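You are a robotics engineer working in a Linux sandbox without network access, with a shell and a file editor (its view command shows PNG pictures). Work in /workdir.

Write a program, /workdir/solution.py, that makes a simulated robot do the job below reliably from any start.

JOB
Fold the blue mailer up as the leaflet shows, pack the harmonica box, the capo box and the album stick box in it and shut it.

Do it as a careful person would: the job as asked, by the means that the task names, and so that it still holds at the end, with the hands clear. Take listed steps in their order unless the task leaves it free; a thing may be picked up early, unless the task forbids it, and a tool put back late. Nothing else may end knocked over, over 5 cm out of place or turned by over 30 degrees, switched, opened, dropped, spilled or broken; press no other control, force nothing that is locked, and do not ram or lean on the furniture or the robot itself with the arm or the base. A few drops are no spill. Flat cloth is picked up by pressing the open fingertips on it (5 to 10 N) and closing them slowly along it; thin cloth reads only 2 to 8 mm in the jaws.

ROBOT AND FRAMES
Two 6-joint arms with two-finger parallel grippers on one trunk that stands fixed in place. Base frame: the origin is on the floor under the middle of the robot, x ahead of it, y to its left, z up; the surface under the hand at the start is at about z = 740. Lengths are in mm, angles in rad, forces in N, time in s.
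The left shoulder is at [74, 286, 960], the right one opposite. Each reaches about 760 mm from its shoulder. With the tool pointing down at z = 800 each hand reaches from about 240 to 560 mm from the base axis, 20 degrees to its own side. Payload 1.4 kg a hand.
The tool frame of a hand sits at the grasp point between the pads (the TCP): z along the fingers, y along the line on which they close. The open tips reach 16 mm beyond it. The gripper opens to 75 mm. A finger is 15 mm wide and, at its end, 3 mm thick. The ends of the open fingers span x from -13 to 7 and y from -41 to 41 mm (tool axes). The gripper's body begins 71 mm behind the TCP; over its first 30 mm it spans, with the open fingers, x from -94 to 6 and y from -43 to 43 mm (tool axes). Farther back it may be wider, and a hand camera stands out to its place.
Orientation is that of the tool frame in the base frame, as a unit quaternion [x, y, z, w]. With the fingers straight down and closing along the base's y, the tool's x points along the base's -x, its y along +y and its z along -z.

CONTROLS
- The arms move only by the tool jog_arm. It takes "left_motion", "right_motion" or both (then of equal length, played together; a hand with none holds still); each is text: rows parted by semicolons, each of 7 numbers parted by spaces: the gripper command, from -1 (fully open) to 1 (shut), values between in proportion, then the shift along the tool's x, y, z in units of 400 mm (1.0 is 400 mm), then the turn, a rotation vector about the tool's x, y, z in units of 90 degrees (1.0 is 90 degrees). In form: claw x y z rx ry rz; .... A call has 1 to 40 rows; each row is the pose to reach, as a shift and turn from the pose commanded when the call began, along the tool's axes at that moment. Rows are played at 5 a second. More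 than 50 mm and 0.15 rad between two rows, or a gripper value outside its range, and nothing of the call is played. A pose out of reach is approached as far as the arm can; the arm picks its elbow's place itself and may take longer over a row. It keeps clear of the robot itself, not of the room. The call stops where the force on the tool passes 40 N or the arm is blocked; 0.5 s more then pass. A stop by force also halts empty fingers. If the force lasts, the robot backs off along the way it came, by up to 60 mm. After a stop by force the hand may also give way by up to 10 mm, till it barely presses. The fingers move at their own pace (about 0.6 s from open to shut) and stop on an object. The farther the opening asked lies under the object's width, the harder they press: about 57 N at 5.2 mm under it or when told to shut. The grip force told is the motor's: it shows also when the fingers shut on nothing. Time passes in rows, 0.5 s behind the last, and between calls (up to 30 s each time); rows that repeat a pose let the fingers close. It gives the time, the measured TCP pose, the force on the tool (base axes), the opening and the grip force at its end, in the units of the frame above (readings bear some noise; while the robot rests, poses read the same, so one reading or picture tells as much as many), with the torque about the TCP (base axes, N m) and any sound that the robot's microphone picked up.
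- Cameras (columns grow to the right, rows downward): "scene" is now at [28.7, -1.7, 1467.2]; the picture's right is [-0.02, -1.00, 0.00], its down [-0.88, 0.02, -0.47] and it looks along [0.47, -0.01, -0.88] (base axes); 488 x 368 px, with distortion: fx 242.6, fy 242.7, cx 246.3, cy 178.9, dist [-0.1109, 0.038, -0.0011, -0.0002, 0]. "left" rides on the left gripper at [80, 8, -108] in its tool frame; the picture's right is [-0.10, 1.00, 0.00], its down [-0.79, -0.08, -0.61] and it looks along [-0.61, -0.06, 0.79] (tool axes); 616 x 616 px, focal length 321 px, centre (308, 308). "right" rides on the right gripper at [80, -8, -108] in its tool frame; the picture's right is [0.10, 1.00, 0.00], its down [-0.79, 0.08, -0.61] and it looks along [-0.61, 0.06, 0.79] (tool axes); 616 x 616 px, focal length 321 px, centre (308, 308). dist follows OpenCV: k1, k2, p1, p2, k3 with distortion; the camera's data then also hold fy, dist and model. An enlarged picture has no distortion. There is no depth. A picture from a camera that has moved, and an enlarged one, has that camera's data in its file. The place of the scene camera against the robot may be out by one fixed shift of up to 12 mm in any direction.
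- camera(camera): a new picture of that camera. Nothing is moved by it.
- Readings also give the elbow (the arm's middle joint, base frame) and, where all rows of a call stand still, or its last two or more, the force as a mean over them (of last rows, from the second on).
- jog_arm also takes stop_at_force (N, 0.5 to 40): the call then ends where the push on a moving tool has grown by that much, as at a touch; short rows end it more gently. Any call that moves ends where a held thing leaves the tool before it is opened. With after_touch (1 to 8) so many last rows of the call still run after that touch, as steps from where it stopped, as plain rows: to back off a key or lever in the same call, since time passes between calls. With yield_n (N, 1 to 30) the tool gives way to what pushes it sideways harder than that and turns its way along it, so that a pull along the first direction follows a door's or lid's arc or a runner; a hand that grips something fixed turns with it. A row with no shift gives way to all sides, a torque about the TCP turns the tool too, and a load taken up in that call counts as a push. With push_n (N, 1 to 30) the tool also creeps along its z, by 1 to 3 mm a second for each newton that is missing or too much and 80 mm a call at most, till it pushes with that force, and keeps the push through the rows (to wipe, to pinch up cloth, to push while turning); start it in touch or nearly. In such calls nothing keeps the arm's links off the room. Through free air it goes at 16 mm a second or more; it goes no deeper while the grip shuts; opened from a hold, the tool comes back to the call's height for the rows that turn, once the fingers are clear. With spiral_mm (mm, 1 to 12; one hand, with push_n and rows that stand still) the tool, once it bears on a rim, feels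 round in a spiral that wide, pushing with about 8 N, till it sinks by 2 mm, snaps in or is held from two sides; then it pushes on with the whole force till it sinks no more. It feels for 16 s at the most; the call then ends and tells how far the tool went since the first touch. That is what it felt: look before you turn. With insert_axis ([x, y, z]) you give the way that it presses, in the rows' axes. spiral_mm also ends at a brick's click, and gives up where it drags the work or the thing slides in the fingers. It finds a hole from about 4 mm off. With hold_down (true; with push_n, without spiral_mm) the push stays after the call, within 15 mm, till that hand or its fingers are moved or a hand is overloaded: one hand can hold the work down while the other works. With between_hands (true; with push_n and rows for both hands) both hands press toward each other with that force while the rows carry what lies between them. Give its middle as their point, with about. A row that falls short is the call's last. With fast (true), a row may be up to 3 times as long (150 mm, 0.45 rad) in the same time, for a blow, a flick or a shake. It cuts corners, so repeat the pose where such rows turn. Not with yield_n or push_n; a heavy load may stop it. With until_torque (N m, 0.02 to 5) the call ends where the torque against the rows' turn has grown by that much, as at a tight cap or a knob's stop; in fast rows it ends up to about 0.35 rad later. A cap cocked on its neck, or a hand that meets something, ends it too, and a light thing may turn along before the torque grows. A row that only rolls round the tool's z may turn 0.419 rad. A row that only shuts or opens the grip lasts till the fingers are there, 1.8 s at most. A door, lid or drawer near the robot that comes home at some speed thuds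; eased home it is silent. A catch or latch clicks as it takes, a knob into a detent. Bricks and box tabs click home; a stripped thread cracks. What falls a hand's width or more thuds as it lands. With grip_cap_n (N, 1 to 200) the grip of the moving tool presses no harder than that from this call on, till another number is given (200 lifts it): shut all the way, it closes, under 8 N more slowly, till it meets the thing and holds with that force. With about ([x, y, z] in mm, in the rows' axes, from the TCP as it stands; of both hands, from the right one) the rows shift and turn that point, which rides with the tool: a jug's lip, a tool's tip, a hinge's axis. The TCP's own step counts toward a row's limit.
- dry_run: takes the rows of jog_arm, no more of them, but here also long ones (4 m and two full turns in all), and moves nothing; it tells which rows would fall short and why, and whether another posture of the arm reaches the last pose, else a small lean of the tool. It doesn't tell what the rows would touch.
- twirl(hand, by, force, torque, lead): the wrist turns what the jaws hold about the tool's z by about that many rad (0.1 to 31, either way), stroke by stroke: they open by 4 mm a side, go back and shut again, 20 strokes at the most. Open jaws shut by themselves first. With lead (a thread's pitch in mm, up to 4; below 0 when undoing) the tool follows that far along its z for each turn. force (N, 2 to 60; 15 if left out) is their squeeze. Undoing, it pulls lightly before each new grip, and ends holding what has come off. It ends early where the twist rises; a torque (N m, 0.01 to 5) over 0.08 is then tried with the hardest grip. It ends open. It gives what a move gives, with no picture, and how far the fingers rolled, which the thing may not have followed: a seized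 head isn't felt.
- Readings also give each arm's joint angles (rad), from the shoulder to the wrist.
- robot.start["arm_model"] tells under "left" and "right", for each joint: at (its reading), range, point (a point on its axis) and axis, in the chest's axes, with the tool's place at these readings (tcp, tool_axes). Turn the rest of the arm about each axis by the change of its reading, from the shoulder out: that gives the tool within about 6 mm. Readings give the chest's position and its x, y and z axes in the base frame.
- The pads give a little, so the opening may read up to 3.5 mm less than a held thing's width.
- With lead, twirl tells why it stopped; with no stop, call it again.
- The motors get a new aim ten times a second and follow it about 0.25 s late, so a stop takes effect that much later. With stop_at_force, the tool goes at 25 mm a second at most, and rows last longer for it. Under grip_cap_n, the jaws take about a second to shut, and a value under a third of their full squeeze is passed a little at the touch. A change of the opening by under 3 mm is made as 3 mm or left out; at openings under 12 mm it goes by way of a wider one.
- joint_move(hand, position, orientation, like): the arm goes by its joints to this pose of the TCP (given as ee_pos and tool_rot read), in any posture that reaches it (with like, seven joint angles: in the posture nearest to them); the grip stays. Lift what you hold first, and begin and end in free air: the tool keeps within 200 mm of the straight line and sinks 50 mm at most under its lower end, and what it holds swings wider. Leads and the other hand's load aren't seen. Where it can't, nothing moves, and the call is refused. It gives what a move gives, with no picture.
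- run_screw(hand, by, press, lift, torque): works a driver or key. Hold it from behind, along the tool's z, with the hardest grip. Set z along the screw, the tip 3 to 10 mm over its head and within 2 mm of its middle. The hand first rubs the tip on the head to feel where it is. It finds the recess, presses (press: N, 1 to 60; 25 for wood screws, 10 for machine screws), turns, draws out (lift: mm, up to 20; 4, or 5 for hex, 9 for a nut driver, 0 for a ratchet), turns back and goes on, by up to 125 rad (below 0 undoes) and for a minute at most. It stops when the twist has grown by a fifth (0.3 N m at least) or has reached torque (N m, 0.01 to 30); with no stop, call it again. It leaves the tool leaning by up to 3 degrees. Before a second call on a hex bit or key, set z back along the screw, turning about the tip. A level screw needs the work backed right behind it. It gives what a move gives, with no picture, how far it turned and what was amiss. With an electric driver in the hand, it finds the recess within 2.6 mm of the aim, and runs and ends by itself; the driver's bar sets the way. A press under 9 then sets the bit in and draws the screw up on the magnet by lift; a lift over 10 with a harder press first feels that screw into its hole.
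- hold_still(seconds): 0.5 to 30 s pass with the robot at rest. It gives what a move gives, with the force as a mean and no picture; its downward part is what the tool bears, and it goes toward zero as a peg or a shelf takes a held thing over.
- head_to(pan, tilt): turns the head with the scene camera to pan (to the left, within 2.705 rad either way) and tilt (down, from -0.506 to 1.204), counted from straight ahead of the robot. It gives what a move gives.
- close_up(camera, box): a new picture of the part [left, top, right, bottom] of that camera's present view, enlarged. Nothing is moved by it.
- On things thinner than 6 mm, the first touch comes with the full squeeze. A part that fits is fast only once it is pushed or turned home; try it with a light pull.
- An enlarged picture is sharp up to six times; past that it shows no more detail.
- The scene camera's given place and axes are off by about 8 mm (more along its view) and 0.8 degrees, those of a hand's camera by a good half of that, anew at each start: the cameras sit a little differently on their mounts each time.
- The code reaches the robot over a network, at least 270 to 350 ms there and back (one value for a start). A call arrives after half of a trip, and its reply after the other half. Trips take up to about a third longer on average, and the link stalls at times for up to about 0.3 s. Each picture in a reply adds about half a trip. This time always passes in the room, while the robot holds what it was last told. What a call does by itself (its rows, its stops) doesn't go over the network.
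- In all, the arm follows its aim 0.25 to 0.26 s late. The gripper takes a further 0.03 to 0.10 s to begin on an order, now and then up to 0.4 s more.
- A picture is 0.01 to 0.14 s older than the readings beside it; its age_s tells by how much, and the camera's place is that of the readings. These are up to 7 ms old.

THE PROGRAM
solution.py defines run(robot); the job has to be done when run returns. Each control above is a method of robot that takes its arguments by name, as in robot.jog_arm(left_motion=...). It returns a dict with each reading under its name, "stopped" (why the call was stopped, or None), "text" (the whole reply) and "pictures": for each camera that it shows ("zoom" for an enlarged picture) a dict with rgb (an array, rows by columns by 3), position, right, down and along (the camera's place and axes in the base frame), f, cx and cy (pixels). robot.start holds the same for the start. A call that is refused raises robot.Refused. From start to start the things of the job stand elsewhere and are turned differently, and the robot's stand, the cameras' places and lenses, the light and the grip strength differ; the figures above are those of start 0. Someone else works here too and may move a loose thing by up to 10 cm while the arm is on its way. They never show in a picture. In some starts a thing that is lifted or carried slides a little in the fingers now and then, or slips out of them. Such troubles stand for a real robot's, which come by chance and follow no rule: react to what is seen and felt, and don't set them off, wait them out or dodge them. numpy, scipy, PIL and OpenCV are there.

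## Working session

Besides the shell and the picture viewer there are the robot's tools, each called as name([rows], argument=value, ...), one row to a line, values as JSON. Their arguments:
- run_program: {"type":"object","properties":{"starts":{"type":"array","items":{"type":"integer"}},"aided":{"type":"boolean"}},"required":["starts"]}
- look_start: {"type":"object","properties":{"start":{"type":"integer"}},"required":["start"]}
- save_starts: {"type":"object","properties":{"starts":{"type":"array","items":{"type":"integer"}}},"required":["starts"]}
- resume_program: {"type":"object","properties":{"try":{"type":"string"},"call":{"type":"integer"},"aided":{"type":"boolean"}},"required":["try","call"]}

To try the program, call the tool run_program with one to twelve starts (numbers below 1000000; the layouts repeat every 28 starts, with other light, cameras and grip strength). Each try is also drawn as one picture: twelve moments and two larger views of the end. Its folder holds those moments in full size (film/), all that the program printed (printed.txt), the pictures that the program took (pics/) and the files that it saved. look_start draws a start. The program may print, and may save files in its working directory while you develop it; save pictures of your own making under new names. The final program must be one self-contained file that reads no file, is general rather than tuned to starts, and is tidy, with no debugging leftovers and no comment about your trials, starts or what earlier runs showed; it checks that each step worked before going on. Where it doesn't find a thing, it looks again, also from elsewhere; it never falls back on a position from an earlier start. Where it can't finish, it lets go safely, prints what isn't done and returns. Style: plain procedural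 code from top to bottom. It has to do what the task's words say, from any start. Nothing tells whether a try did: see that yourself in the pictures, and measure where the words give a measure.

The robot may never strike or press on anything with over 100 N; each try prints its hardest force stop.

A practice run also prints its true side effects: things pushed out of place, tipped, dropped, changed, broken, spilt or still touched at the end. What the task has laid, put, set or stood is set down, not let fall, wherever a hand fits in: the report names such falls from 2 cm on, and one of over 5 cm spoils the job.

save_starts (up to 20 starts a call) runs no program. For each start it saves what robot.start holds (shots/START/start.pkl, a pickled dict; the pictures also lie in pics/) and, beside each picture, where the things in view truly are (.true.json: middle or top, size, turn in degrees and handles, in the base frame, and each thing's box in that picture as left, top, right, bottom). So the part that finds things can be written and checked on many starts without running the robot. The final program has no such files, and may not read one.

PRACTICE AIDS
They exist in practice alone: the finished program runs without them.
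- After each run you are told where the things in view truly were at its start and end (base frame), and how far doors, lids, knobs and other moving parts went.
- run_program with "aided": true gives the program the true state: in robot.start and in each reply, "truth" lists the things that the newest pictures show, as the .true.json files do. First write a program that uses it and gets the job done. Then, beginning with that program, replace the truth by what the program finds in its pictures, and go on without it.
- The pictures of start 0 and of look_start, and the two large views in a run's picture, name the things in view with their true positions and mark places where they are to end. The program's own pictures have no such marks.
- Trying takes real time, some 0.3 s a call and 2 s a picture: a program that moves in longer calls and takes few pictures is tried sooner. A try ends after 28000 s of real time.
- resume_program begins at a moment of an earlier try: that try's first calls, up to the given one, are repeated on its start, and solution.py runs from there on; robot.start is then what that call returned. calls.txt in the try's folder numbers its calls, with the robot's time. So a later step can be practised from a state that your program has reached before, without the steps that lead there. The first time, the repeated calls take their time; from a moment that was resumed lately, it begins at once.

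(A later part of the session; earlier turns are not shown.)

```bash
cd /workdir && cp -r src old/src077; grep -v STOP runs/077_start178/out.txt | cut -c1-190 | head -150
```

```text
[24] cal right True [2.9 1.4 0.9 1.1 1.6 1.4 2.  0.8 1.2 2.1] [ 0.4 -0.2 -0.8  1.8  0.1  1.1] [ -2.7 -17.6  -3.7]
[46] cal left True [1.2 1.2 0.8 1.9 1.5 1.3 1.1 1.5 1.2 1. ] [-0.5  0.3  0.3 -2.9 -0.9  1.2] [-22.3 -14.1   4.8]
[48] MARK cal
[49] look q=0.0 (300,124,-17) err [-0.3  0.2 -0.1] lid=-0+0
[49] == loosen left inner 1.0 t=126
[64]   end loosen  0.3  liw=16
[65] look q=0.0 (300,125,-17) err [-0.4 -0.3  0. ] lid=0+0 li=16+1
[65] == slide_flat [340. 245. -65.] t=168
[82]   end slide_flat    liw=16 | off [13 -6 -5] tilt 0
[84] look q=0.1 (339,231,20) err [-0.9  0.6  0. ] lid=0+0 li=16+0
[84] == loosen front 1.0 t=209
[99]   end loosen  0.3  fw=14 liw=17
[100] look q=0.1 (339,230,20) err [-1.8  1.1 -0.3] front=14-3 lid=0+1 li=17+0
[100] == loosen left wing 1.0 t=251
[115]   end loosen  0.3  fw=14 liw=17 llw=10
[116] look q=0.1 (338,231,20) err [-1.8  1.  -0.1] front=14-3 lid=0+1 li=17+1 lw=10+2
[116] == loosen right inner 1.0 t=290
[131]   end loosen  0.3  fw=14 liw=17 llw=10
[132] look q=0.1 (339,231,20) err [-1.6  0.3 -0. ] front=14-3 lid=-0+1 li=17+1 lw=10+2 ri=16-5
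[132] == lift_back_wall 92 t=332
[135]     r tip [33 -5 19] lack [2 5 4] ff [0. 0. 0.] op 0 bw=0 fw=14 llw=10
[136]     r tip [36 -2 18] lack [-1  2  5] ff [0. 0. 0.] op 0 bw=0 fw=14 llw=10
[137]     r tip [35  1 24] lack [ 0 -1 -1] ff [0. 0. 0.] op 0 bw=0 fw=14 llw=10
[138]     r tip [33  2 19] lack [ 2 -2 -8] ff [0. 0. 0.] op 0 bw=0 fw=14 llw=10
[139]     r tip [35 -2  9] lack [0 2 2] ff [0. 0. 0.] op 0 bw=0 fw=14 llw=10
[140]     r tip [35  0 10] lack [0 0 1] ff [0. 0. 0.] op 0 bw=0 fw=14 llw=10
[142]     l tip [-169  198   32] lack [1 1 2] ff [0. 0. 0.] op 40 bw=0 fw=14 llw=10
[143]     l tip [-169  200   35] lack [ 1 -1 -1] ff [0. 0. 0.] op 40 bw=0 fw=14 llw=10
[145] feel left -1.3
[150]     l tip [-115  196   34] lack [ 1 -2  4] ff [ 0.  -0.1  0.5] op 2 bw=6 fw=14 l=3 llw=30
[151]     l tip [-116  187   54] lack [ 2 -1  7] ff [-0.2 -0.9  1.7] op 2 bw=14 fw=14 l=5 llw=31
[152]     l tip [-116  174   79] lack [ 2 -1  4] ff [-0.2 -1.7  3. ] op 2 bw=24 fw=14 l=6 llw=31
[153]     l tip [-116  159   98] lack [ 2 -1  3] ff [ 0.  -1.8  3. ] op 2 bw=34 fw=14 l=6 llw=30
[154]     l tip [-117  140  115] lack [3 0 2] ff [ 0.2 -2.   2.8] op 2 bw=45 fw=14 l=5 llw=30
[155]     l tip [-117  120  128] lack [ 3 -2  1] ff [ 0.7 -1.9  2.5] op 2 bw=54 fw=14 l=7 llw=30
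[160] look q=0.1 (340,231,19) err [-3.2  0.5 -0.3] front=14-1 back=24+1 lid=1+1 li=17+1 lw=16+7 ri=16-5
[162]     l tip [-82 182  44] lack [0 3 8] ff [-0.  -0.2  0.5] op 0 bw=33 fw=14 l=0 llw=37 | off [ 5 12 -7] tilt 0
[163]     l tip [-84 172  74] lack [ 2 -1  4] ff [-0.4 -0.6  2. ] op 0 bw=39 fw=14 l=0 llw=47 | off [ 5 12 -7] tilt 0
[164]     l tip [-85 152  96] lack [3 0 3] ff [-0.1 -1.3  2.7] op 0 bw=48 fw=14 l=2 llw=51 | off [ 6 13 -7] tilt 0
[165]     l tip [-86 133 113] lack [ 5 -3  3] ff [ 0.2 -1.5  2.9] op 0 bw=60 fw=14 l=4 llw=48 | off [ 6 13 -8] tilt 0
[166]     l tip [-82 111 125] lack [ 8 -6  3] ff [ 0.9 -2.1  2.9] op 0 bw=71 fw=14 l=4 llw=60 | off [ 7 15 -9] tilt 1
[167]     l tip [-58  68 142] lack [-9  9 -7] ff [ 1.8 -2.8  2.3] op 0 bw=21 fw=14 llw=41 | off [  8  15 -10] tilt 0
[168]     l tip [-59  47 136] lack [-3 12  1] ff [-0.  -1.8 -0.1] op 0 bw=21 fw=14 llw=41 | off [  8  15 -10] tilt 0
[169]     l tip [-60  49 134] lack [-2 10  3] ff [-0.7 -0.1  0.3] op 0 bw=21 fw=14 llw=41 | off [  8  15 -10] tilt 0
[171] before rise r tip [37.4  7.2  1. ] err [ 2.6  7.8 -1.8] F [ 2 -1  7] op 0  | bw=21 fw=14 liw=17 llw=41 riw=16 | off [  8  15 -10] tilt 0
[173]   end lift_back_wall    bw=21 fw=14 liw=17 llw=41 | off [  9  17 -10] tilt 12
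[174] look q=6.1 (345,225,16) err [-14.2  -3.6   6.4] front=14+21 back=21-4 lid=4-10 li=17+13 lw=41-35 ri=16-9
[175] look q=0.2 (361,231,10) err [2.  3.  0.1] front=14+13 back=21-20 lid=4+6 li=17+6 lw=41-11 ri=16+0
[176] look q=0.4 (362,231,10) err [2.2 3.  0.5] front=14+19 lid=4+6 li=17+9 lw=41+1 ri=16-2
[176] == slide_flat [360. 230. -65.] t=421
[190]   end slide_flat    bw=5 llw=41 riw=17 | off [ 1 -4 -1] tilt 5
[192] look q=0.1 (354,228,25) err [-2.   0.7  0.1] front=14+7 lid=0-1 li=17+5 lw=41+1 ri=17+3
[192] == lift_back_wall 98 t=458
[195]     r tip [36 -2 19] lack [-1  2  4] ff [0. 0. 0.] op 0 bw=5 fw=14 llw=41 | off [1 2 0] tilt 5
[196]     r tip [35 -3 19] lack [0 3 3] ff [0. 0. 0.] op 0 bw=5 fw=14 llw=41 | off [1 2 0] tilt 5
[197]     r tip [35  0 23] lack [0 0 0] ff [0. 0. 0.] op 0 bw=5 fw=14 llw=41 | off [1 2 0] tilt 5
[198]     r tip [34  1 16] lack [ 1 -1 -6] ff [0. 0. 0.] op 0 bw=5 fw=14 llw=41 | off [1 2 0] tilt 5
[199]     r tip [35  0 10] lack [0 0 1] ff [0. 0. 0.] op 0 bw=5 fw=14 llw=41 | off [1 2 0] tilt 5
[201]     l tip [-169  199   35] lack [ 1  0 -1] ff [0. 0. 0.] op 40 bw=6 fw=14 llw=41 | off [2 0 0] tilt 0
[203] feel left -0.2
[210] look q=0.1 (355,228,23) err [-2.2  1.2 -0.3] front=14-3 lid=-0+2 li=17+0 lw=41-11 ri=17+3 back=11-0
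[210] before rise r tip [33.6 -0.8  1.5] err [-0.6 -1.1 -1.3] F [ 1 -2  8] op 0  | bw=11 fw=14 llw=41 riw=17 | off [2 2 0] tilt 0
[212]   end lift_back_wall    bw=11 fw=14 liw=17 llw=41 | off [1 3 0] tilt 11
[213] look q=0.4 (360,231,23) err [ 2.   3.2 -0.2] front=14+15 back=11-17 lid=-0+7 li=17+6 lw=41-11 ri=17+3
[214] look q=0.3 (360,231,23) err [ 1.8  3.4 -0.2] front=14+20 lid=-0+7 li=17+6 lw=41+2 ri=17+1
[214] == lift_back_wall 98 t=505
[217]     r tip [35 -3 19] lack [0 3 4] ff [0. 0. 0.] op 0 bw=11 fw=15 llw=41 | off [ 2 -3  0] tilt 11
[218]     r tip [38 -1 18] lack [-3  1  4] ff [0. 0. 0.] op 0 bw=11 fw=15 llw=41 | off [ 2 -3  0] tilt 11
[219]     r tip [38  0 21] lack [-3  0  2] ff [0. 0. 0.] op 0 bw=11 fw=15 llw=41 | off [ 2 -3  0] tilt 11
[220]     r tip [35  1 17] lack [ 1 -1 -6] ff [0. 0. 0.] op 0 bw=11 fw=15 llw=41 | off [ 2 -3  0] tilt 11
[221]     r tip [34  1 11] lack [ 1 -1  0] ff [0. 0. 0.] op 0 bw=10 fw=15 llw=41 | off [ 2 -3  0] tilt 7
[223]     l tip [-168  199   32] lack [1 0 1] ff [0. 0. 0.] op 40 bw=11 fw=15 llw=41 | off [ 2 -4  0] tilt 0
[225] feel left -0.3
[232] look q=0.2 (355,228,23) err [-1.9  0.5 -0.4] front=15+2 lid=-0+2 li=17+1 lw=41-11 ri=17+1 back=12-0
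[232] before rise r tip [33.   4.4  0.7] err [-1.2 -1.2 -2.1] F [ 2 -3  9] op 0  | bw=12 fw=15 llw=41 riw=17
[234]   end lift_back_wall    bw=12 fw=15 liw=17 llw=41 | off [2 3 0] tilt 12
[235] look q=0.4 (361,231,23) err [ 1.4  3.8 -0.4] front=15+18 back=12-17 lid=-0+7 li=17+5 lw=41-11 ri=17+2
[235] TROUBLE the back fold does not stay experiment
[236] look q=0.4 (361,231,23) err [ 1.5  3.8 -0.4] front=15+20 lid=-0+7 li=17+7 lw=41-11 ri=17+2
[237] look q=0.4 (361,231,23) err [ 1.3  3.8 -0.3] front=15+20 lid=-0+7 li=17+7 lw=41+1 ri=17+2
[237] == lift_back_wall 92 t=555
[240]     r tip [34 -3 20] lack [1 3 3] ff [0. 0. 0.] op 0 bw=12 fw=15 llw=41 | off [ 3 -3  0] tilt 12
[241]     r tip [34  1 23] lack [ 1 -1 -1] ff [0. 0. 0.] op 0 bw=12 fw=15 llw=41 | off [ 3 -3  0] tilt 12
[242]     r tip [33  0 17] lack [ 2  0 -6] ff [0. 0. 0.] op 0 bw=12 fw=15 llw=41 | off [ 3 -3  0] tilt 12
[243]     r tip [35 -1 10] lack [0 1 1] ff [0. 0. 0.] op 0 bw=11 fw=15 l=-0 llw=41 | off [ 3 -4  0] tilt 5
[245]     l tip [-169  200   32] lack [ 1 -1  1] ff [0. 0. 0.] op 40 bw=11 fw=15 llw=41 | off [ 2 -5  0] tilt 0
[247] feel left 0.1
[254] look q=0.2 (356,228,23) err [-2.3  0.8 -0.4] front=15+2 lid=-0+2 li=17+1 lw=41-11 ri=17+2 back=11-0
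[254] before rise r tip [31.9  5.8  1.4] err [-2.1  0.3 -1.4] F [ 2 -3  9] op 0  | bw=11 fw=15 llw=41 riw=17
[256]   end lift_back_wall    bw=12 fw=15 liw=17 llw=41 | off [1 3 0] tilt 12
[257] look q=0.4 (361,231,23) err [ 1.6  2.9 -0.4] front=15+16 back=12-17 lid=-0+7 li=17+7 lw=41-11 ri=17+3
[258] look q=0.4 (361,232,23) err [ 1.6  3.2 -0.4] front=15+21 lid=-0+7 li=17+7 lw=41+1 ri=17+1
[258] == lift_back_wall 98 t=603
[261]     r tip [33 -3 20] lack [2 3 3] ff [0. 0. 0.] op 0 bw=11 fw=15 llw=41 | off [ 2 -3  0] tilt 11
[262]     r tip [35  1 24] lack [ 0 -1 -2] ff [0. 0. 0.] op 0 bw=11 fw=15 llw=41 | off [ 2 -3  0] tilt 11
[263]     r tip [33  2 15] lack [ 2 -2 -4] ff [0. 0. 0.] op 0 bw=10 fw=15 llw=41 | off [ 2 -3  0] tilt 10
[264]     r tip [35  0 11] lack [0 0 0] ff [0. 0. 0.] op 0 bw=10 fw=15 llw=41 | off [ 3 -4  0] tilt 7
[266]     l tip [-169  201   34] lack [ 1 -2 -1] ff [0. 0. 0.] op 40 bw=11 fw=15 llw=41 | off [ 2 -5  0] tilt 0
[268] feel left 0.6
[275] look q=0.2 (356,228,23) err [-1.9  0.6  0.4] front=15+3 lid=-0+2 li=17+1 lw=41-11 ri=17+1 back=11-0
[275] before rise r tip [35.4  4.1  1. ] err [ 1.9 -1.7 -1.8] F [ 1 -2  8] op 0  | bw=11 fw=15 llw=41 riw=17
[277]   end lift_back_wall    bw=11 fw=15 liw=17 llw=41 | off [2 2 0] tilt 11
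[278] look q=0.4 (361,231,23) err [2.  3.7 0.4] front=15+20 back=11-17 lid=-0+7 li=17+6 lw=41-11 ri=17+1
[279] look q=0.4 (361,231,23) err [1.9 3.8 0.4] front=15+20 lid=-0+7 li=17+6 lw=41+1 ri=17+2
[279] == lift_back_wall 98 t=651
[282]     r tip [34 -4 17] lack [1 4 6] ff [0. 0. 0.] op 0 bw=11 fw=15 llw=41 | off [ 3 -3  0] tilt 11
[283]     r tip [33 -2 19] lack [2 2 4] ff [0. 0. 0.] op 0 bw=11 fw=15 llw=41 | off [ 3 -3  0] tilt 11
[284]     r tip [36  0 23] lack [-1  0 -1] ff [0. 0. 0.] op 0 bw=11 fw=15 llw=41 | off [ 3 -3  0] tilt 11
[285]     r tip [34  2 15] lack [ 1 -2 -5] ff [0. 0. 0.] op 0 bw=11 fw=15 llw=41 | off [ 3 -3  0] tilt 11
[286]     r tip [33  2 16] lack [ 2 -2 -5] ff [0. 0. 0.] op 0 bw=11 fw=15 llw=41 | off [ 3 -3  0] tilt 11
[287]     r tip [34  0 11] lack [1 0 0] ff [0. 0. 0.] op 0 bw=11 fw=15 llw=41 | off [ 2 -4  0] tilt 7
[289]     l tip [-168  200   35] lack [ 1 -1 -1] ff [0. 0. 0.] op 40 bw=11 fw=15 llw=41 | off [ 2 -4  0] tilt 0
[291] feel left -0.5
[298] look q=0.2 (356,228,23) err [-1.9  0.5  0.3] front=15+3 lid=-0+2 li=17+1 lw=41-11 ri=17+2 back=12-0
[298] before rise r tip [33.9  4.8  1.5] err [ 0.  -1.  -1.3] F [ 2 -3  8] op 0  | bw=12 fw=15 llw=41 riw=17
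[300]   end lift_back_wall    bw=12 fw=15 liw=17 llw=41 | off [1 4 0] tilt 12
[301] look q=0.4 (361,231,23) err [1.1 2.7 0.3] front=15+19 back=12-17 lid=-0+7 li=17+7 lw=41-11 ri=17+2
[301] TROUBLE the back fold does not stay experiment
```

View /workdir/runs/077_start178/film.png

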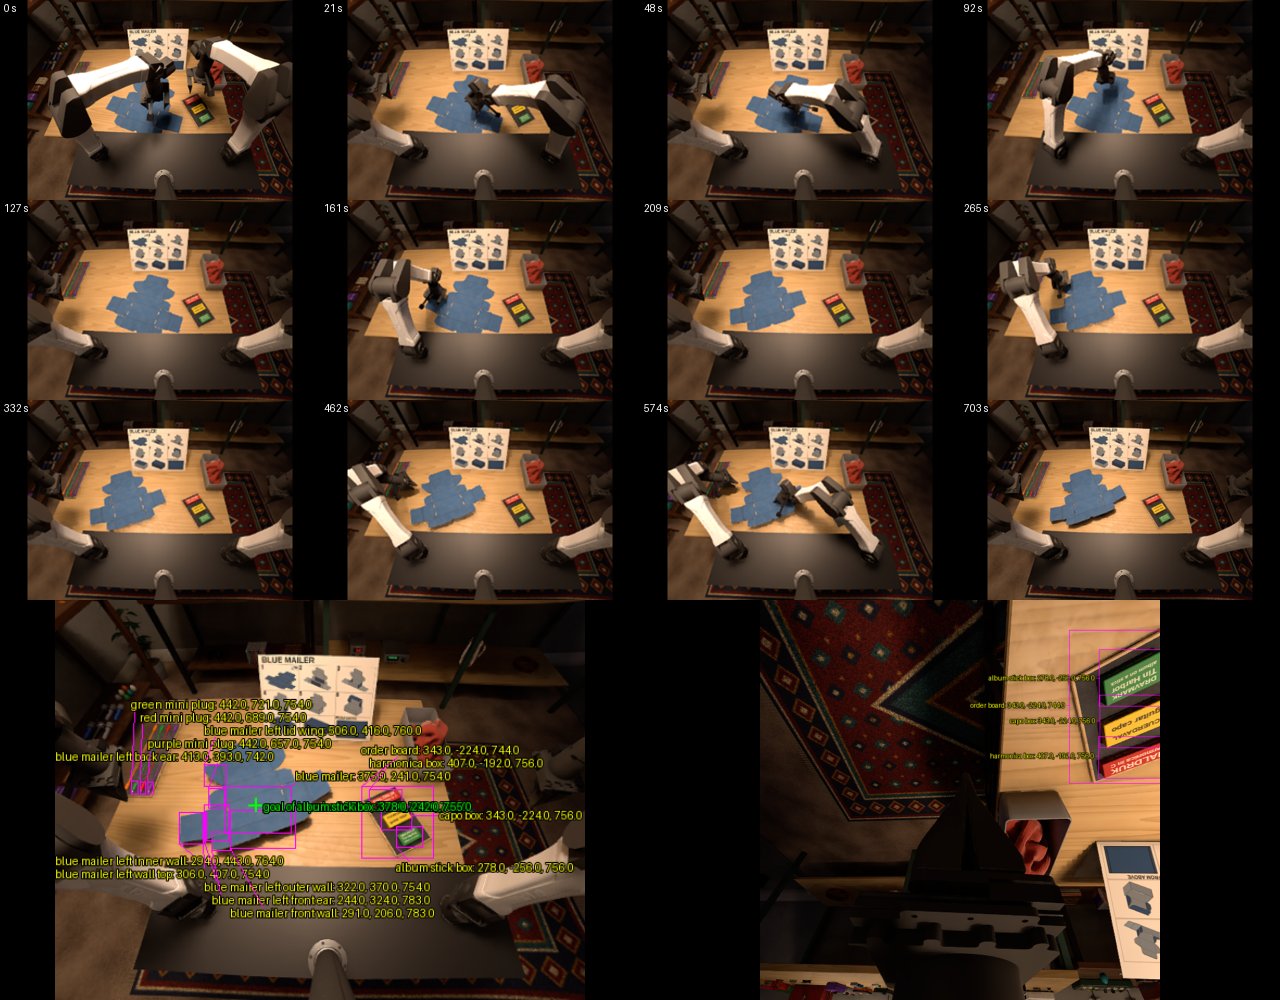

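```bash
cd /workdir && sed -n 1,215p src/d_fold.py
```

```text
# ---------------------------------------------------------------- first bends

# Panels that get a first bend, so that a finger fits under them: free edge, way out, camera side, span, roll.
FLIPS = {
    "front": ((75, -131.8), -90, 180, 70, 43),
    "left inner": ((-253.3, 0), 180, -90, 68, 46),
    "left wing": ((-155, 198), 180, -90, 61, 46),
    "right inner": ((253.3, 0), 0, -90, 68, 46),
}
SLIDE_SPOTS = np.array([(u, v, CARD) for u, v in (
    (-160, -35), (-160, 35), (-70, 0), (0, 0), (70, 0), (160, -35), (160, 0), (160, 35), (-70, 100), (70, 100), (135, 95),
    (-65, 200), (65, 200))])


def rolled(name, pitch, angle, grip=0.0, newtons=0.0, shift=0.0):
    """One fingertip on a flat panel near its crease and the other at its free edge, rolled up about the first."""
    edge, out, camera, span, _ = FLIPS[name]
    outward = np.array([cos(out), sin(out), 0])
    middle = [*edge, CARD] + outward * (shift - span) + (outward * cos(angle) + UP * sin(angle)) * span / 2
    return at(middle, (camera, np.sign(sin(out - camera)) * angle, pitch), grip, force=-newtons * UP)


def ways_to_loosen(poses, name):
    """For each hand and pitch, what a first bend leaves to spare at these poses."""
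    span, top = FLIPS[name][3:]
    return {(hand, pitch): reach_to_spare(poses, **{hand: [
        raised(rolled(name, pitch, 0, span), 60), rolled(name, pitch, 0, span, 20), rolled(name, pitch, top, span, 20)]})
        for pitch in (0, 10, 20, 30) for hand in HANDS}


def loosen(name, shift):
    """Pinch a flat panel between its free edge and its face and roll the hand, so that it keeps a bend.

    The hand aims `shift` mm outward; gives the shift that the jaws' opening then calls for.
    """
    spares = ways_to_loosen(STATE["mailer"][None], name)
    hand, pitch = max(spares, key=lambda way: min(spares[way][0], 25) - 0.3 * way[1])
    _, out, camera, span, top = FLIPS[name]
    wide, tight, inward = min(span + 10, OPEN), span - 15.0, np.sign(sin(out - camera))
    STATE[hand]["presses with"] = TIP + [0, inward * span / 2, 0]
    bear_down(20, 60, **{hand: rolled(name, pitch, -3.2, wide, 0, shift)})
    angle = np.clip(-inward * np.degrees(pose(hand)[1][2, 1]) - 0.4, -3.2, -1.2)
    move(**{hand: rolled(name, pitch, angle, wide, 20, shift)}, rest=0)
    move(**{hand: (None, None, tight)}, rest=6, grip_cap_n=8)
    short = span - opening(hand)
    if short < 6:
        for angle in (20, top):
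            move(**{hand: rolled(name, pitch, angle, tight, 20, shift)}, step=2)
            if opening(hand) < span - 12:
                break
        angle = max(angle - 31, 0)
        move(**{hand: rolled(name, pitch, angle, tight, 20, shift)}, step=4)
        STATE["folds"][name] = 14
    move(**{hand: rolled(name, pitch, angle, wide, 0, shift)}, rest=4, grip_cap_n=200)
    STATE[hand]["presses with"] = TIP
    rise(hand, height=60)
    park(hand)
    return np.clip(shift + (2.5 if short > 9 else -0.7), -1, 4)


# ---------------------------------------------------------------- front and back walls

def under_wing(u, z, angle=0.0):
    """The left hand's lower finger under the lid's left wing, with the back wall at this angle."""
    return swung(at((u, 199, z), (-90, 60, 12), 40, 1), "back", angle)


def on_left_wing(angle, grip=0.0, newtons=0.0):
    """The left hand's jaws round that wing, with the back wall at this angle."""
    return swung(at((-114, 199, 14), (-90, 60, 12), grip, 0, newtons * UP), "back", angle)


def behind_lid(angle, newtons=0.0, out=0.0):
    """The left hand's shut fingertips on the outside of the lid, with the back wall at this angle.

    They go down toward the lid's crease as the ears begin to rub, or the lid would bend instead.
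    """
    normal = np.array([0, -sin(angle), cos(angle)])
    lean = -90, np.interp(angle, [95, 150], [55, 45]), np.interp(angle, [55, 85, 150], [15, 0, -20])
    spot = arc("back", np.interp(angle, [60, 120], [-82, -45]) - out, np.interp(angle, [100, 135], [135, 90]), angle)
    return at(spot - 5 * normal, lean, force=newtons * normal)


def beside_lid(angle, grip=0.0):
    return at(arc("back", -185, 135, angle) + [0, 0, 25], (-90, 38, 12), grip, 1)


def on_floor():
    return at((35, 0, CARD), (225, -48, 0), force=-15 * UP)


def on_outer_wall():
    return at((148, -40, CARD), (-75, -42, 12), force=-20 * UP)


def spare_to_lift_back_wall(poses):
    return reach_to_spare(poses, right=[on_floor(), raised(on_floor(), 90)],
                          left=[under_wing(-180, 5), on_left_wing(60), behind_lid(10, 0, 90), behind_lid(92)])


def lift_back_wall(top):
    """Lift the lid by its left wing and push on from behind, till the back wall keeps half its bend."""
    go_to(left=beside_lid(12, 40))
    bear_down(15, right=on_floor())
    if fold("back") < 15:
        feel_table("left", under_wing(-178, 7))
        move(left=[under_wing(-172, 5), under_wing(-122, 5)], step=12)
        move(left=on_left_wing(0, 18))
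        angle = 0
        if pinch("left", 30):
            follow(2, left=[on_left_wing(angle, 0, min(angle / 20, 1.5)) for angle in np.linspace(10, 60, 6)])
            call("hold_still", seconds=3)
            angle = 27
            move(left=[on_left_wing(45, 0, 1), on_left_wing(angle)])
        move(left=on_left_wing(angle, 30), rest=3, grip_cap_n=200)
        move(left=[under_wing(u, 2, max(angle - 3, 2)) for u in (-135, -195)])
        STATE["folds"].update({"back": angle, "left wing": 18})
        look("back")
    if fold("back") > 15:
        push_back_wall(top, 3)
    rise("right", height=50)
    park(*HANDS)


def push_back_wall(top, seconds):
    """Come in behind the lid from the left, push the back wall to this angle and let it spring back."""
    start, rest = fold("back"), 0.66 * top - 9
    low = max(start - 14, 6)
    move(left=[behind_lid(low, 0, 90), behind_lid(low)], step=15)
    for most, angles in ((3, np.arange(start, min(top, 130) - 5, 12)),
                         (3 + 6 * (top > 130), [*np.arange(132, top - 2, 6), top, top])):
        follow(most, left=[behind_lid(angle, np.interp(angle, [start, start + 25, 120, 150], [0.5, 1.5, 2, 5]))
                           for angle in angles])
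    call("hold_still", seconds=seconds)
    move(left=[*(behind_lid(angle, (angle - rest) / 30) for angle in np.linspace(top - 15, rest, 4)),
               behind_lid(rest - 14), behind_lid(rest - 14, 0, 90), beside_lid(rest - 8)], step=15)
    STATE["folds"]["back"] = rest


def spare_for_back_wall(poses):
    return reach_to_spare(poses, right=[on_outer_wall()], left=[
        beside_lid(38), behind_lid(32, 0, 90), behind_lid(32), behind_lid(100), behind_lid(150, 5), behind_lid(76, 0, 90)])


def raise_back_wall(top):
    """Fold the back wall far over, so that it springs back to upright."""
    go_to(left=beside_lid(fold("back") - 8))
    bear_down(20, 70, right=on_outer_wall())
    push_back_wall(top, 8)
    rise("right", height=60)
    park(*HANDS)


def at_side(hand, u, z, tilt, pitch, grip, force=(0, 0, 0), v=12):
    """The outer finger at a side of the mailer."""
    return at((u, v, z), (-90, -tilt, pitch), grip, -1, force, SIDE_OF[hand])


def spare_for_inner_wall(poses, hand):
    return reach_to_spare(poses, **{hand: [at_side(hand, u, z, 52, 8, 40, v=-4) for u, z in ((275, 70), (262, 5), (235, 5))]})


def slip_under_inner_wall(hand, v):
    go_to(**{hand: at_side(hand, 275, 70, 52, 8, 40, v=v)})
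    feel_table(hand, at_side(hand, 264, 8, 52, 8, 40, v=v))
    move(**{hand: [at_side(hand, u, 6, 52, 8, 40, v=v) for u in (258, 236)]}, step=10)


def carry_by_side(goal):
    """Move the mailer by a loosened inner wall."""
    hand = max(HANDS, key=lambda h: min(spare_for_inner_wall(np.array([STATE["mailer"], goal]), h).min(), 10) + SIDE_OF[h])
    slip_under_inner_wall(hand, 0)
    move(**{hand: at((183.2 + 52 * cos(34), 0, 1.4 + 52 * sin(34)), (-90, -52, 8), 20, mirror=SIDE_OF[hand])})
    if pinch(hand, 20):
        carry(hand, goal)
    move(**{hand: (None, None, 30.0)}, rest=3, grip_cap_n=200)
    move(**{hand: [at_side(hand, u, z, 52, 8, 30, v=0) for u, z in ((267, 20), (275, 70))]})
    park(hand)


def under_front_wall(point, angle=0.0, newtons=0.0):
    return at(point, (-8, np.interp(angle, [50, 110], [30, 55]), 32), np.interp(angle, [60, 110], [45, 28]), 1,
              newtons * np.array([0, sin(angle), cos(angle)]))


def before_front_wall(angle, newtons=0.0, radius=None):
    """The right hand's lower finger on the outside of the front wall."""
    return under_front_wall(arc("front", 52, radius or np.interp(angle, [0, 30, 100], [63, 58, 54]), angle), angle, newtons)


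def spare_for_front_wall(poses):
    left = [at(point, (180, 0, 28)) for point in ((-110, -50, 130), (-45, 18, CARD))]
    right = [at((72, -140, 100), (0, 10, 32), 45, 1), under_front_wall((52, -140, 5)),
             before_front_wall(76, 0, 98), before_front_wall(140)]
    return reach_to_spare(poses, left=left, right=right)


def raise_front_wall(top):
    """With the left hand holding the floor down, fold the front wall far over."""
    lean, start = (180, -1, 28), fold("front")
    go_to(left=at((-110, -50, 130), lean))
    move(left=[at((-45, -25, 100), lean), at((-45, -25 if start < 35 else 0, 28), lean)], rest=0)
    bear_down(22, 24, left=at((-45, 18, CARD), lean))
    go_to(right=at((72, -140, 100), (0, 10, 32), 45, 1))
    if start < 35:
        feel_table("right", under_front_wall((52, -140, 7)))
        move(right=[under_front_wall((52, v, 8)) for v in (-136, -122)], step=8)
    else:
        move(right=[before_front_wall(start - 20, 0, 100), before_front_wall(start - 20)], step=15)
    angles = np.r_[np.arange(max(start - 2, 12), top - 4, 12), top, top]
    follow(right=[before_front_wall(angle, min((angle - start + 14) / 14, 4)) for angle in angles])
    call("hold_still", seconds=8)
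    move(right=[before_front_wall(125, 2), before_front_wall(110, 1), before_front_wall(90), before_front_wall(76),
```

```bash
cd /workdir && for s in 115 117 137 172 175 177 181 184 187 190 179; do echo "--- $s"; awk '/== lift_back_wall/{f=1} f{print} /end lift_back_wall/{f=0}' runs/077_start$s/out.txt | grep -v 'r tip\|feel\|op 40' | cut -c1-150 | awk '{a[NR]=$0} END{for(i=1;i<=NR;i++) if (a[i] ~ /look/) {print a[i-1]; print a[i]; print a[i+1]; print a[i+2];print a[i+5]} ; print a[NR]}' | sed 's/ff \[[^]]*\]//; s/fw=[0-9]*//; s/liw=[0-9]*//'; done
```

```text
--- 115
[178]     l tip [-117  118  125] lack [2 0 4]  op 2 bw=54  l=7 llw=30 | off [-3 -2  2] tilt 0
[183] look q=0.1 (333,223,21) err [-1.8 -1.2 -1.1] front=15-2 back=24+1 lid=0+0 li=16-0 lw=22+3 ri=17-3
[185]     l tip [-86 186  50] lack [ 4 -3  4]  op 0 bw=33  l=1 llw=43 | off [ 1  6 -2] tilt 0
[186]     l tip [-84 171  75] lack [ 2 -1  4]  op 0 bw=40  l=1 llw=51 | off [ 1  6 -2] tilt 0
[189]     l tip [-77 106 127] lack [ 3 -3  2]  op 0 bw=76  l=5 llw=26 | off [ 3  8 -4] tilt 0
[196]   end lift_back_wall    bw=46   llw=26 | o tilt 0
--- 117
[219]     l tip [-117  120  122] lack [ 3 -2  7]  op 2 bw=54  l=6 llw=30 | off [-1 -1  2] tilt 0
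[224] look q=0.0 (323,183,30) err [-0.9  1.6 -0.1] front=19-5 back=24-0 lid=-0+3 li=17-1 lw=16+5 ri=17-4
[226]     l tip [-85 188  45] lack [ 3 -3  5]  op 0 bw=33  l=-0 llw=39 | off [ 3  5 -4] tilt 0
[227]     l tip [-83 174  73] lack [ 1 -2  2]  op 0 bw=39  l=1 llw=48 | off [ 3  5 -4] tilt 0
[230]     l tip [-77 108 129] lack [ 2 -1 -1]  op 0 bw=75  l=5 llw=26 | off [ 4  6 -4] tilt 0
[237]   end lift_back_wall     llw=24 | o tilt 0
--- 137
[240]     l tip [-119  124  129] lack [ 5 -6  0]  op 2 bw=54  l=7 llw=30 | off [ 1 -4  2] tilt 0
[245] look q=0.1 (336,272,28) err [-3.5 -1.5  0.2] front=15+1 back=25+2 lid=1+0 li=16+3 lw=22+4 ri=18-3
[247]     l tip [-83 179  51] lack [1 3 6]  op 0 bw=33  l=-0 llw=43 | off [ 5 11 -5] tilt 0
[248]     l tip [-83 168  79] lack [1 0 3]  op 0 bw=39  l=0 llw=54 | off [ 5 11 -6] tilt 0
[251]     l tip [-78 103 129] lack [ 5 -3  1]  op 0 bw=82  l=4 llw=33 | off [10 16 -9] tilt 0
[258]   end lift_back_wall    bw=52   llw=26 | o tilt 0
--- 172
[167]     l tip [-116  118  127] lack [2 0 2]  op 2 bw=54  l=6 llw=29 | off [-1 -2  2] tilt 0
[172] look q=0.0 (340,213,20) err [-2.8  0.8  0. ] front=14-1 back=24+2 lid=0-1 li=17+0 lw=22+7 ri=16-5
[174]     l tip [-85 186  54] lack [ 3 -4  3]  op 0 bw=34  l=0 llw=44 | off [ 3  4 -2] tilt 0
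[175]     l tip [-83 170  81] lack [ 1 -2  0]  op 0 bw=41  l=1 llw=53 | off [ 3  4 -2] tilt 0
[178]     l tip [-78 103 127] lack [ 5 -3  3]  op 0 bw=76  l=5 llw=26 | off [ 4  7 -3] tilt 0
[185]   end lift_back_wall     llw=25 | o tilt 0
--- 175
[185]     l tip [-118  120  127] lack [ 4 -2  2]  op 2 bw=55  l=5 llw=30 | off [-2 -2  1] tilt 0
[190] look q=0.3 (442,120,20) err [ 0.5 -0.5  0. ] front=16-2 back=24+2 lid=0-1 li=17-1 lw=23+2 ri=16-3
[192]     l tip [-89 182  47] lack [7 0 9]  op 0 bw=32  l=0 llw=45 | off [ 1  1 -2] tilt 0
[193]     l tip [-83 170  81] lack [ 1 -2  0]  op 0 bw=41  l=1 llw=55 | off [ 2  3 -2] tilt 0
[196]     l tip [-81 100 126] lack [7 0 4]  op 0 bw=77  l=5 llw=26 | off [ 2  4 -3] tilt 0
[203]   end lift_back_wall     llw=26 | o tilt 0
--- 177
[174]     l tip [-116  121  129] lack [ 2 -3  0]  op 2 bw=51  l=11 llw=31
[179] look q=0.0 (370,56,-1) err [-1.9  1.   0.5] front=14-0 back=22+2 lid=1-1 li=17-0 lw=24+3 ri=16-4
[181]     l tip [-86 182  45] lack [4 2 6]  op 0 bw=30  l=-0 llw=47 | off [ 1  3 -2] tilt 0
[182]     l tip [-85 171  75] lack [3 0 2]  op 0 bw=37  l=1 llw=55 | off [ 1  4 -2] tilt 0
[185]     l tip [-80 110 125] lack [ 5 -4  3]  op 0 bw=73  l=5 llw=30 | off [ 3  6 -4] tilt 0
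[193]   end lift_back_wall     llw=27 riw=16 | o tilt 0
--- 181
[172]     l tip [-115  121  132] lack [ 1 -3 -3]  op 2 bw=53  l=6 llw=30 | off [-3  0  1] tilt 2
[177] look q=0.0 (352,266,18) err [-1.4  0.4 -0.3] front=15-2 back=23-0 lid=1+1 li=17+1 lw=23+6 ri=17-2
[179]     l tip [-86 193  50] lack [ 4 -8  0]  op 0 bw=32  l=0 llw=41 | off [ 1  3 -2] tilt 0
[180]     l tip [-83 174  76] lack [ 1 -2 -1]  op 0 bw=40  l=1 llw=51 | off [ 1  3 -2] tilt 0
[183]     l tip [-82 107 125] lack [6 0 3]  op 0 bw=73  l=5 llw=28 | off [ 2  4 -3] tilt 0
[190]   end lift_back_wall    bw=44   llw=26 | o tilt 0
--- 184
[142]     l tip [-116  118  127] lack [2 0 2]  op 2 bw=54  l=6 llw=30 | off [-1 -2  2] tilt 0
[147] look q=0.1 (369,218,15) err [-1.7 -0.1  0.4] front=14-2 back=24+1 lid=1+1 li=16-1 lw=22+4 ri=16-4
[149]     l tip [-84 181  42] lack [ 3  3 10]  op 0 bw=32  l=0 llw=43 | off [ 1  6 -2] tilt 0
[150]     l tip [-84 171  75] lack [2 0 2]  op 0 bw=40  l=1 llw=52 | off [ 1  6 -2] tilt 0
[153]     l tip [-79 110 129] lack [ 4 -5  0]  op 0 bw=74  l=5 llw=28 | off [ 3  7 -3] tilt 0
[160]   end lift_back_wall    bw=47   llw=26 | o tilt 0
--- 187
[181]     l tip [-117  118  128] lack [3 0 1]  op 2 bw=54  l=8 llw=31 | off [-2 -1  1] tilt 0
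[186] look q=0.0 (359,158,3) err [-0.9  0.1  0. ] front=14+1 back=24+1 lid=0-1 li=16+1 lw=22+6 ri=16-4
[188]     l tip [-83 174  41] lack [ 1 10 13]  op 0 bw=32  l=-0 llw=45 | off [ 1  5 -2] tilt 0
[189]     l tip [-84 168  73] lack [2 1 5]  op 0 bw=38  l=1 llw=54 | off [ 1  5 -3] tilt 0
[192]     l tip [-79 109 127] lack [ 5 -6  2]  op 0 bw=75  l=5 llw=28 | off [ 3  8 -4] tilt 0
[200]   end lift_back_wall      llw=26 | o tilt 0
--- 190
[158]     l tip [-115  118  126] lack [1 0 3]  op 2 bw=55  l=5 llw=30 | off [-1 -2  1] tilt 0
[163] look q=0.1 (370,111,5) err [-1.1 -0.1  0.6] front=14-2 back=24+1 lid=0+1 li=17+0 lw=22+4 ri=16-3
[165]     l tip [-83 182  47] lack [1 1 7]  op 0 bw=32  l=0 llw=46 | off [ 2  5 -3] tilt 0
[166]     l tip [-83 170  78] lack [ 1 -1  0]  op 0 bw=40  l=1 llw=54 | off [ 2  5 -3] tilt 0
[169]     l tip [-80 104 127] lack [ 6 -1  2]  op 0 bw=75  l=5 llw=26 | off [ 2  5 -3] tilt 0
[176]   end lift_back_wall     llw=26 | o tilt 0
--- 179
[163]     l tip [-117  120  128] lack [ 3 -2  1]  op 2 bw=52  l=9 llw=30 | off [-2 -3  2] tilt 0
[168] look q=0.0 (373,227,24) err [-0.3 -0.5 -0.5] front=15-3 back=23+0 lid=1+1 li=16+0 lw=22+2 ri=17-1
[170]     l tip [-85 181  43] lack [3 4 7]  op 0 bw=32  l=0 llw=43 | off [ 1  4 -2] tilt 0
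[171]     l tip [-83 173  73] lack [1 0 2]  op 0 bw=38  l=1 llw=53 | off [ 1  4 -2] tilt 0
[174]     l tip [-80 111 128] lack [ 5 -3  0]  op 0 bw=72  l=5 llw=29 | off [ 2  5 -3] tilt 0
[181]   end lift_back_wall    bw=47   llw=26 | o tilt 0
```

```bash
cd /workdir && grep -v ' lack ' runs/077_start190/out.txt | awk '/MARK lside/{f=1} f' | cut -c1-175 | head -90
```

```text
[565] MARK lside
[566] look q=0.0 (433,94,-0) err [2.1 0.9 1.2] lid=-1+3
[566] == unpacked t=1275
[567]   end unpacked  ['harmonica', 'capo', 'album stick']  bw=89 fw=89 lfe=90 liw=89 rbe=90 rfe=90 riw=89 row=90 rwt=90 | off [ 1 -2 -1] tilt 1
[574] == sight_box harmonica t=1286
[579]   end sight_box    rbe=90 rfe=90 riw=89 row=90 rwt=90 | off [ 1 -3 -1] tilt 0
[579] sighted [342.7  54.   15.5] -2.0 harm [343  51  16] y-2 t0 | capo [341 -21  16] y-2 t0 | albu [338 -93  16] y-2 t0
[579] == pick_box [ 0  0 15] t=1296
[585]   end pick_box  True  rbe=90 rfe=90 riw=89 row=90 rwt=90 | off [ 1 -3 -1] tilt 0
[585] == place_box harmonica t=1310
[587] look q=0.1 (432,94,-0) err [1.6 0.9 1.1] lid=-1+3
[589] look q=0.0 (432,95,-1) err [1.7 1.2 0.8] lid=-1+4
[590] held [-0.8  9.3 15. ] -> [-0.2  8.1 16.8] op 33.2 harm [  2   0 121] y-0 t21 | capo [341 -18  16] y-2 t0 | albu [338 -90  16] y-2 t0
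[600]   end place_box    bw=89 fw=89 rbe=90 rfe=90 riw=89 row=90 rwt=90
[600] placed harm [-1 36 11] y1 t0 | capo [341 -18  16] y-2 t0 | albu [338 -90  16] y-2 t0
[602] look q=0.0 (434,95,-0) err [ 1.1  0.3 -0. ] lid=-0+2
[602] == unpacked t=1347
[603]   end unpacked  ['capo', 'album stick']  lbe=90 lfe=90 liw=89 low=90 lwt=91
[605] == take_hold right t=1347
[606] look q=0.0 (434,94,-0) err [ 1.   0.2 -0. ] lid=-0+2
[617]   end take_hold    bw=89 fw=89 lfe=90 liw=89 rbe=90 rfe=90 riw=89 row=90 rwt=90
[618] look q=0.0 (435,94,-0) err [1.7 0.7 1.4] lid=-0+3
[618] == carry right [ 360.   95. -115.] t=1372
[621]   end carry    bw=89 fw=89 lfe=90 liw=89 rbe=90 rfe=90 riw=89 row=90 rwt=90 | off [-1 -2 -1] tilt 1
[623] look q=0.0 (361,96,-25) err [ 1.7 -0.4  1.6] lid=-0+3
[629] look q=0.0 (360,97,-25) err [1.4 0.1 0.1] lid=-1+3
[629] == sight_box capo t=1394
[633]   end sight_box    bw=89 rbe=90 rfe=90 riw=89 row=90 rwt=90
[633] sighted [290.4 193.1  15. ] 23.3 harm [-1 33 11] y1 t0 | capo [289 193  16] y23 t0 | albu [316 127  16] y23 t0
[633] == pick_box [ 0  0 15] t=1402
[639]   end pick_box  True  rbe=90 rfe=90 riw=89 row=90 rwt=90
[639] == place_box capo t=1416
[641] look q=0.0 (360,97,-25) err [ 1.6 -0.3  0.5] lid=-1+3
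[643] look q=0.7 (361,97,-25) err [ 1.6 -0.3  0.2] lid=-1+3
[644] held [-0.7  9.8 15. ] -> [ 2.5  9.  16.4] op 43.8 harm [-1 33 11] y0 t0 | capo [-31 -10 120] y-1 t6 | albu [317 124  16] y22 t0
[655]   end place_box    bw=89 fw=89 lwt=91 rbe=90 rfe=90 riw=89 row=90 rwt=90
[655] placed harm [-1 35 11] y-1 t0 | capo [-39 -14  11] y0 t0 | albu [317 124  16] y22 t0
[657] look q=0.0 (360,97,-26) err [0.5 0.2 1. ] lid=-0+3
[657] == unpacked t=1454
[658]   end unpacked  ['album stick']  fw=89 lbe=90 lfe=90 liw=89 low=90 lwt=91
[659] == sight_box album stick t=1454
[664]   end sight_box    bw=89 rbe=90 rfe=90 riw=89 row=90 rwt=90
[664] sighted [316.4 130.6  15. ] 22.5 harm [-1 35 11] y0 t0 | capo [-38 -14  11] y1 t0 | albu [316 127  16] y23 t0
[664] == pick_box [ 0  0 15] t=1465
[672]   >> heard: thud
[672]   >> stopped in row 10 (right hand): the held thing left the tool; the commanded pose is now the measured one
[672]   >> STOP stopped in row 10 (right hand): the held thing left the tool; the commanded pose is now the measured one
[673]   end pick_box  False  rbe=90 rfe=90 riw=89 row=90 rwt=90
[675] look q=0.0 (360,97,-26) err [0.4 0.2 0.9] lid=-0+3
[675] == unpacked t=1489
[676]   end unpacked  ['album stick']  fw=89 lbe=90 lfe=90 liw=89 low=90 lwt=91
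[677] == sight_box album stick t=1489
[682]   end sight_box    bw=89 rbe=90 rfe=90 riw=89 row=90 rwt=90
[682] sighted [308.5 141.4  15. ] 23.5 harm [-1 36 11] y0 t0 | capo [-38 -14  11] y1 t0 | albu [309 138  16] y24 t0
[682] == pick_box [ 0  0 15] t=1500
[687]   end pick_box  True  bw=89 rbe=90 rfe=90 riw=89 row=90 rwt=90
[687] == place_box album stick t=1512
[688]   >> heard: thud
[688]   >> stopped in row 23 (right hand): the held thing left the tool; the commanded pose is now the measured one
[688]   >> STOP stopped in row 23 (right hand): the held thing left the tool; the commanded pose is now the measured one
[690] look q=0.1 (361,97,-25) err [ 0.7 -0.3  1.4] lid=-0+3
[692] look q=0.0 (361,97,-25) err [ 0.8 -0.1  1.2] lid=-0+4
[693] held [-0.7  9.8 15. ] -> [-0.7  9.8 15. ] op 0.0 harm [-1 35 11] y-0 t0 | capo [-39 -14  11] y1 t0 | albu [189 -31   8] y-16 t0
[701]   end place_box    bw=89 fw=89 lwt=91 rbe=90 rfe=90 riw=89 row=90 rwt=90
[701] placed harm [-1 35 11] y-0 t0 | capo [-39 -14  11] y1 t0 | albu [189 -31   8] y-16 t0
[703] look q=0.1 (360,97,-26) err [0.6 0.2 0.9] lid=-0+3
[703] == unpacked t=1544
[704]   end unpacked  ['album stick']  fw=89 lbe=90 lfe=90 liw=89 low=90 lwt=91
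[705] == sight_box album stick t=1544
[711]   end sight_box    bw=89 fw=89 rbe=90 rfe=90 riw=89 row=90 rwt=90
[711] sighted [193.  -29.4  15. ] -14.2 harm [-1 35 11] y0 t0 | capo [-38 -14  11] y1 t0 | albu [189 -29   8] y-16 t0
[711] == pick_box [180   0 -10] t=1556
[718]   end pick_box  False  bw=89 fw=89 lwt=91 rbe=90 rfe=90 riw=90 row=90 rwt=90 | off [ 0 -6 -3] tilt 0
[720] look q=0.1 (357,100,-28) err [ 1.9 -0.2  0.4] lid=-1+2
[720] == unpacked t=1578
[721]   end unpacked  ['album stick']  fw=89 lbe=90 lfe=90 liw=89 low=90 lwt=91
[722] == take_hold right t=1578
[723] look q=0.1 (357,100,-28) err [ 1.9 -0.3  0.4] lid=-1+2
[737]   end take_hold    bw=89 fw=89 lfe=90 liw=89 rbe=90 rfe=90 riw=90 row=90 rwt=90 | off [ 0 -3  0] tilt 0
[738] look q=0.0 (356,100,-28) err [ 2.  -1.2  0.7] lid=-1+3
[738] == carry right [ 370.   95. -115.] t=1607
[743]   end carry    bw=89 fw=90 lfe=90 liw=89 rbe=90 rfe=90 riw=90 row=90 rwt=90 | off [-1 -7  0] tilt 0
[745] look q=0.0 (368,98,-24) err [ 2.5 -0.7  0.7] lid=-1+3
[751] look q=0.1 (368,99,-24) err [ 1.5 -0.1  0.7] lid=-1+3
[751] == sight_box album stick t=1630
[757]   end sight_box    bw=89 fw=90 rbe=90 rfe=90 riw=90 row=90 rwt=90
[757] sighted [193.6 -40.6  15. ] -17.3 harm [ 0 35 11] y0 t0 | capo [-37 -14  11] y1 t0 | albu [193 -42   8] y-18 t0
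[757] == pick_box [180   0 -10] t=1640
[765]   end pick_box  False  bw=89 fw=90 rbe=90 rfe=90 riw=90 row=90 rwt=90 | off [-1 -6 -3] tilt 0
[767] look q=0.1 (365,101,-26) err [ 1.7 -0.7  0.3] lid=-1+3
```

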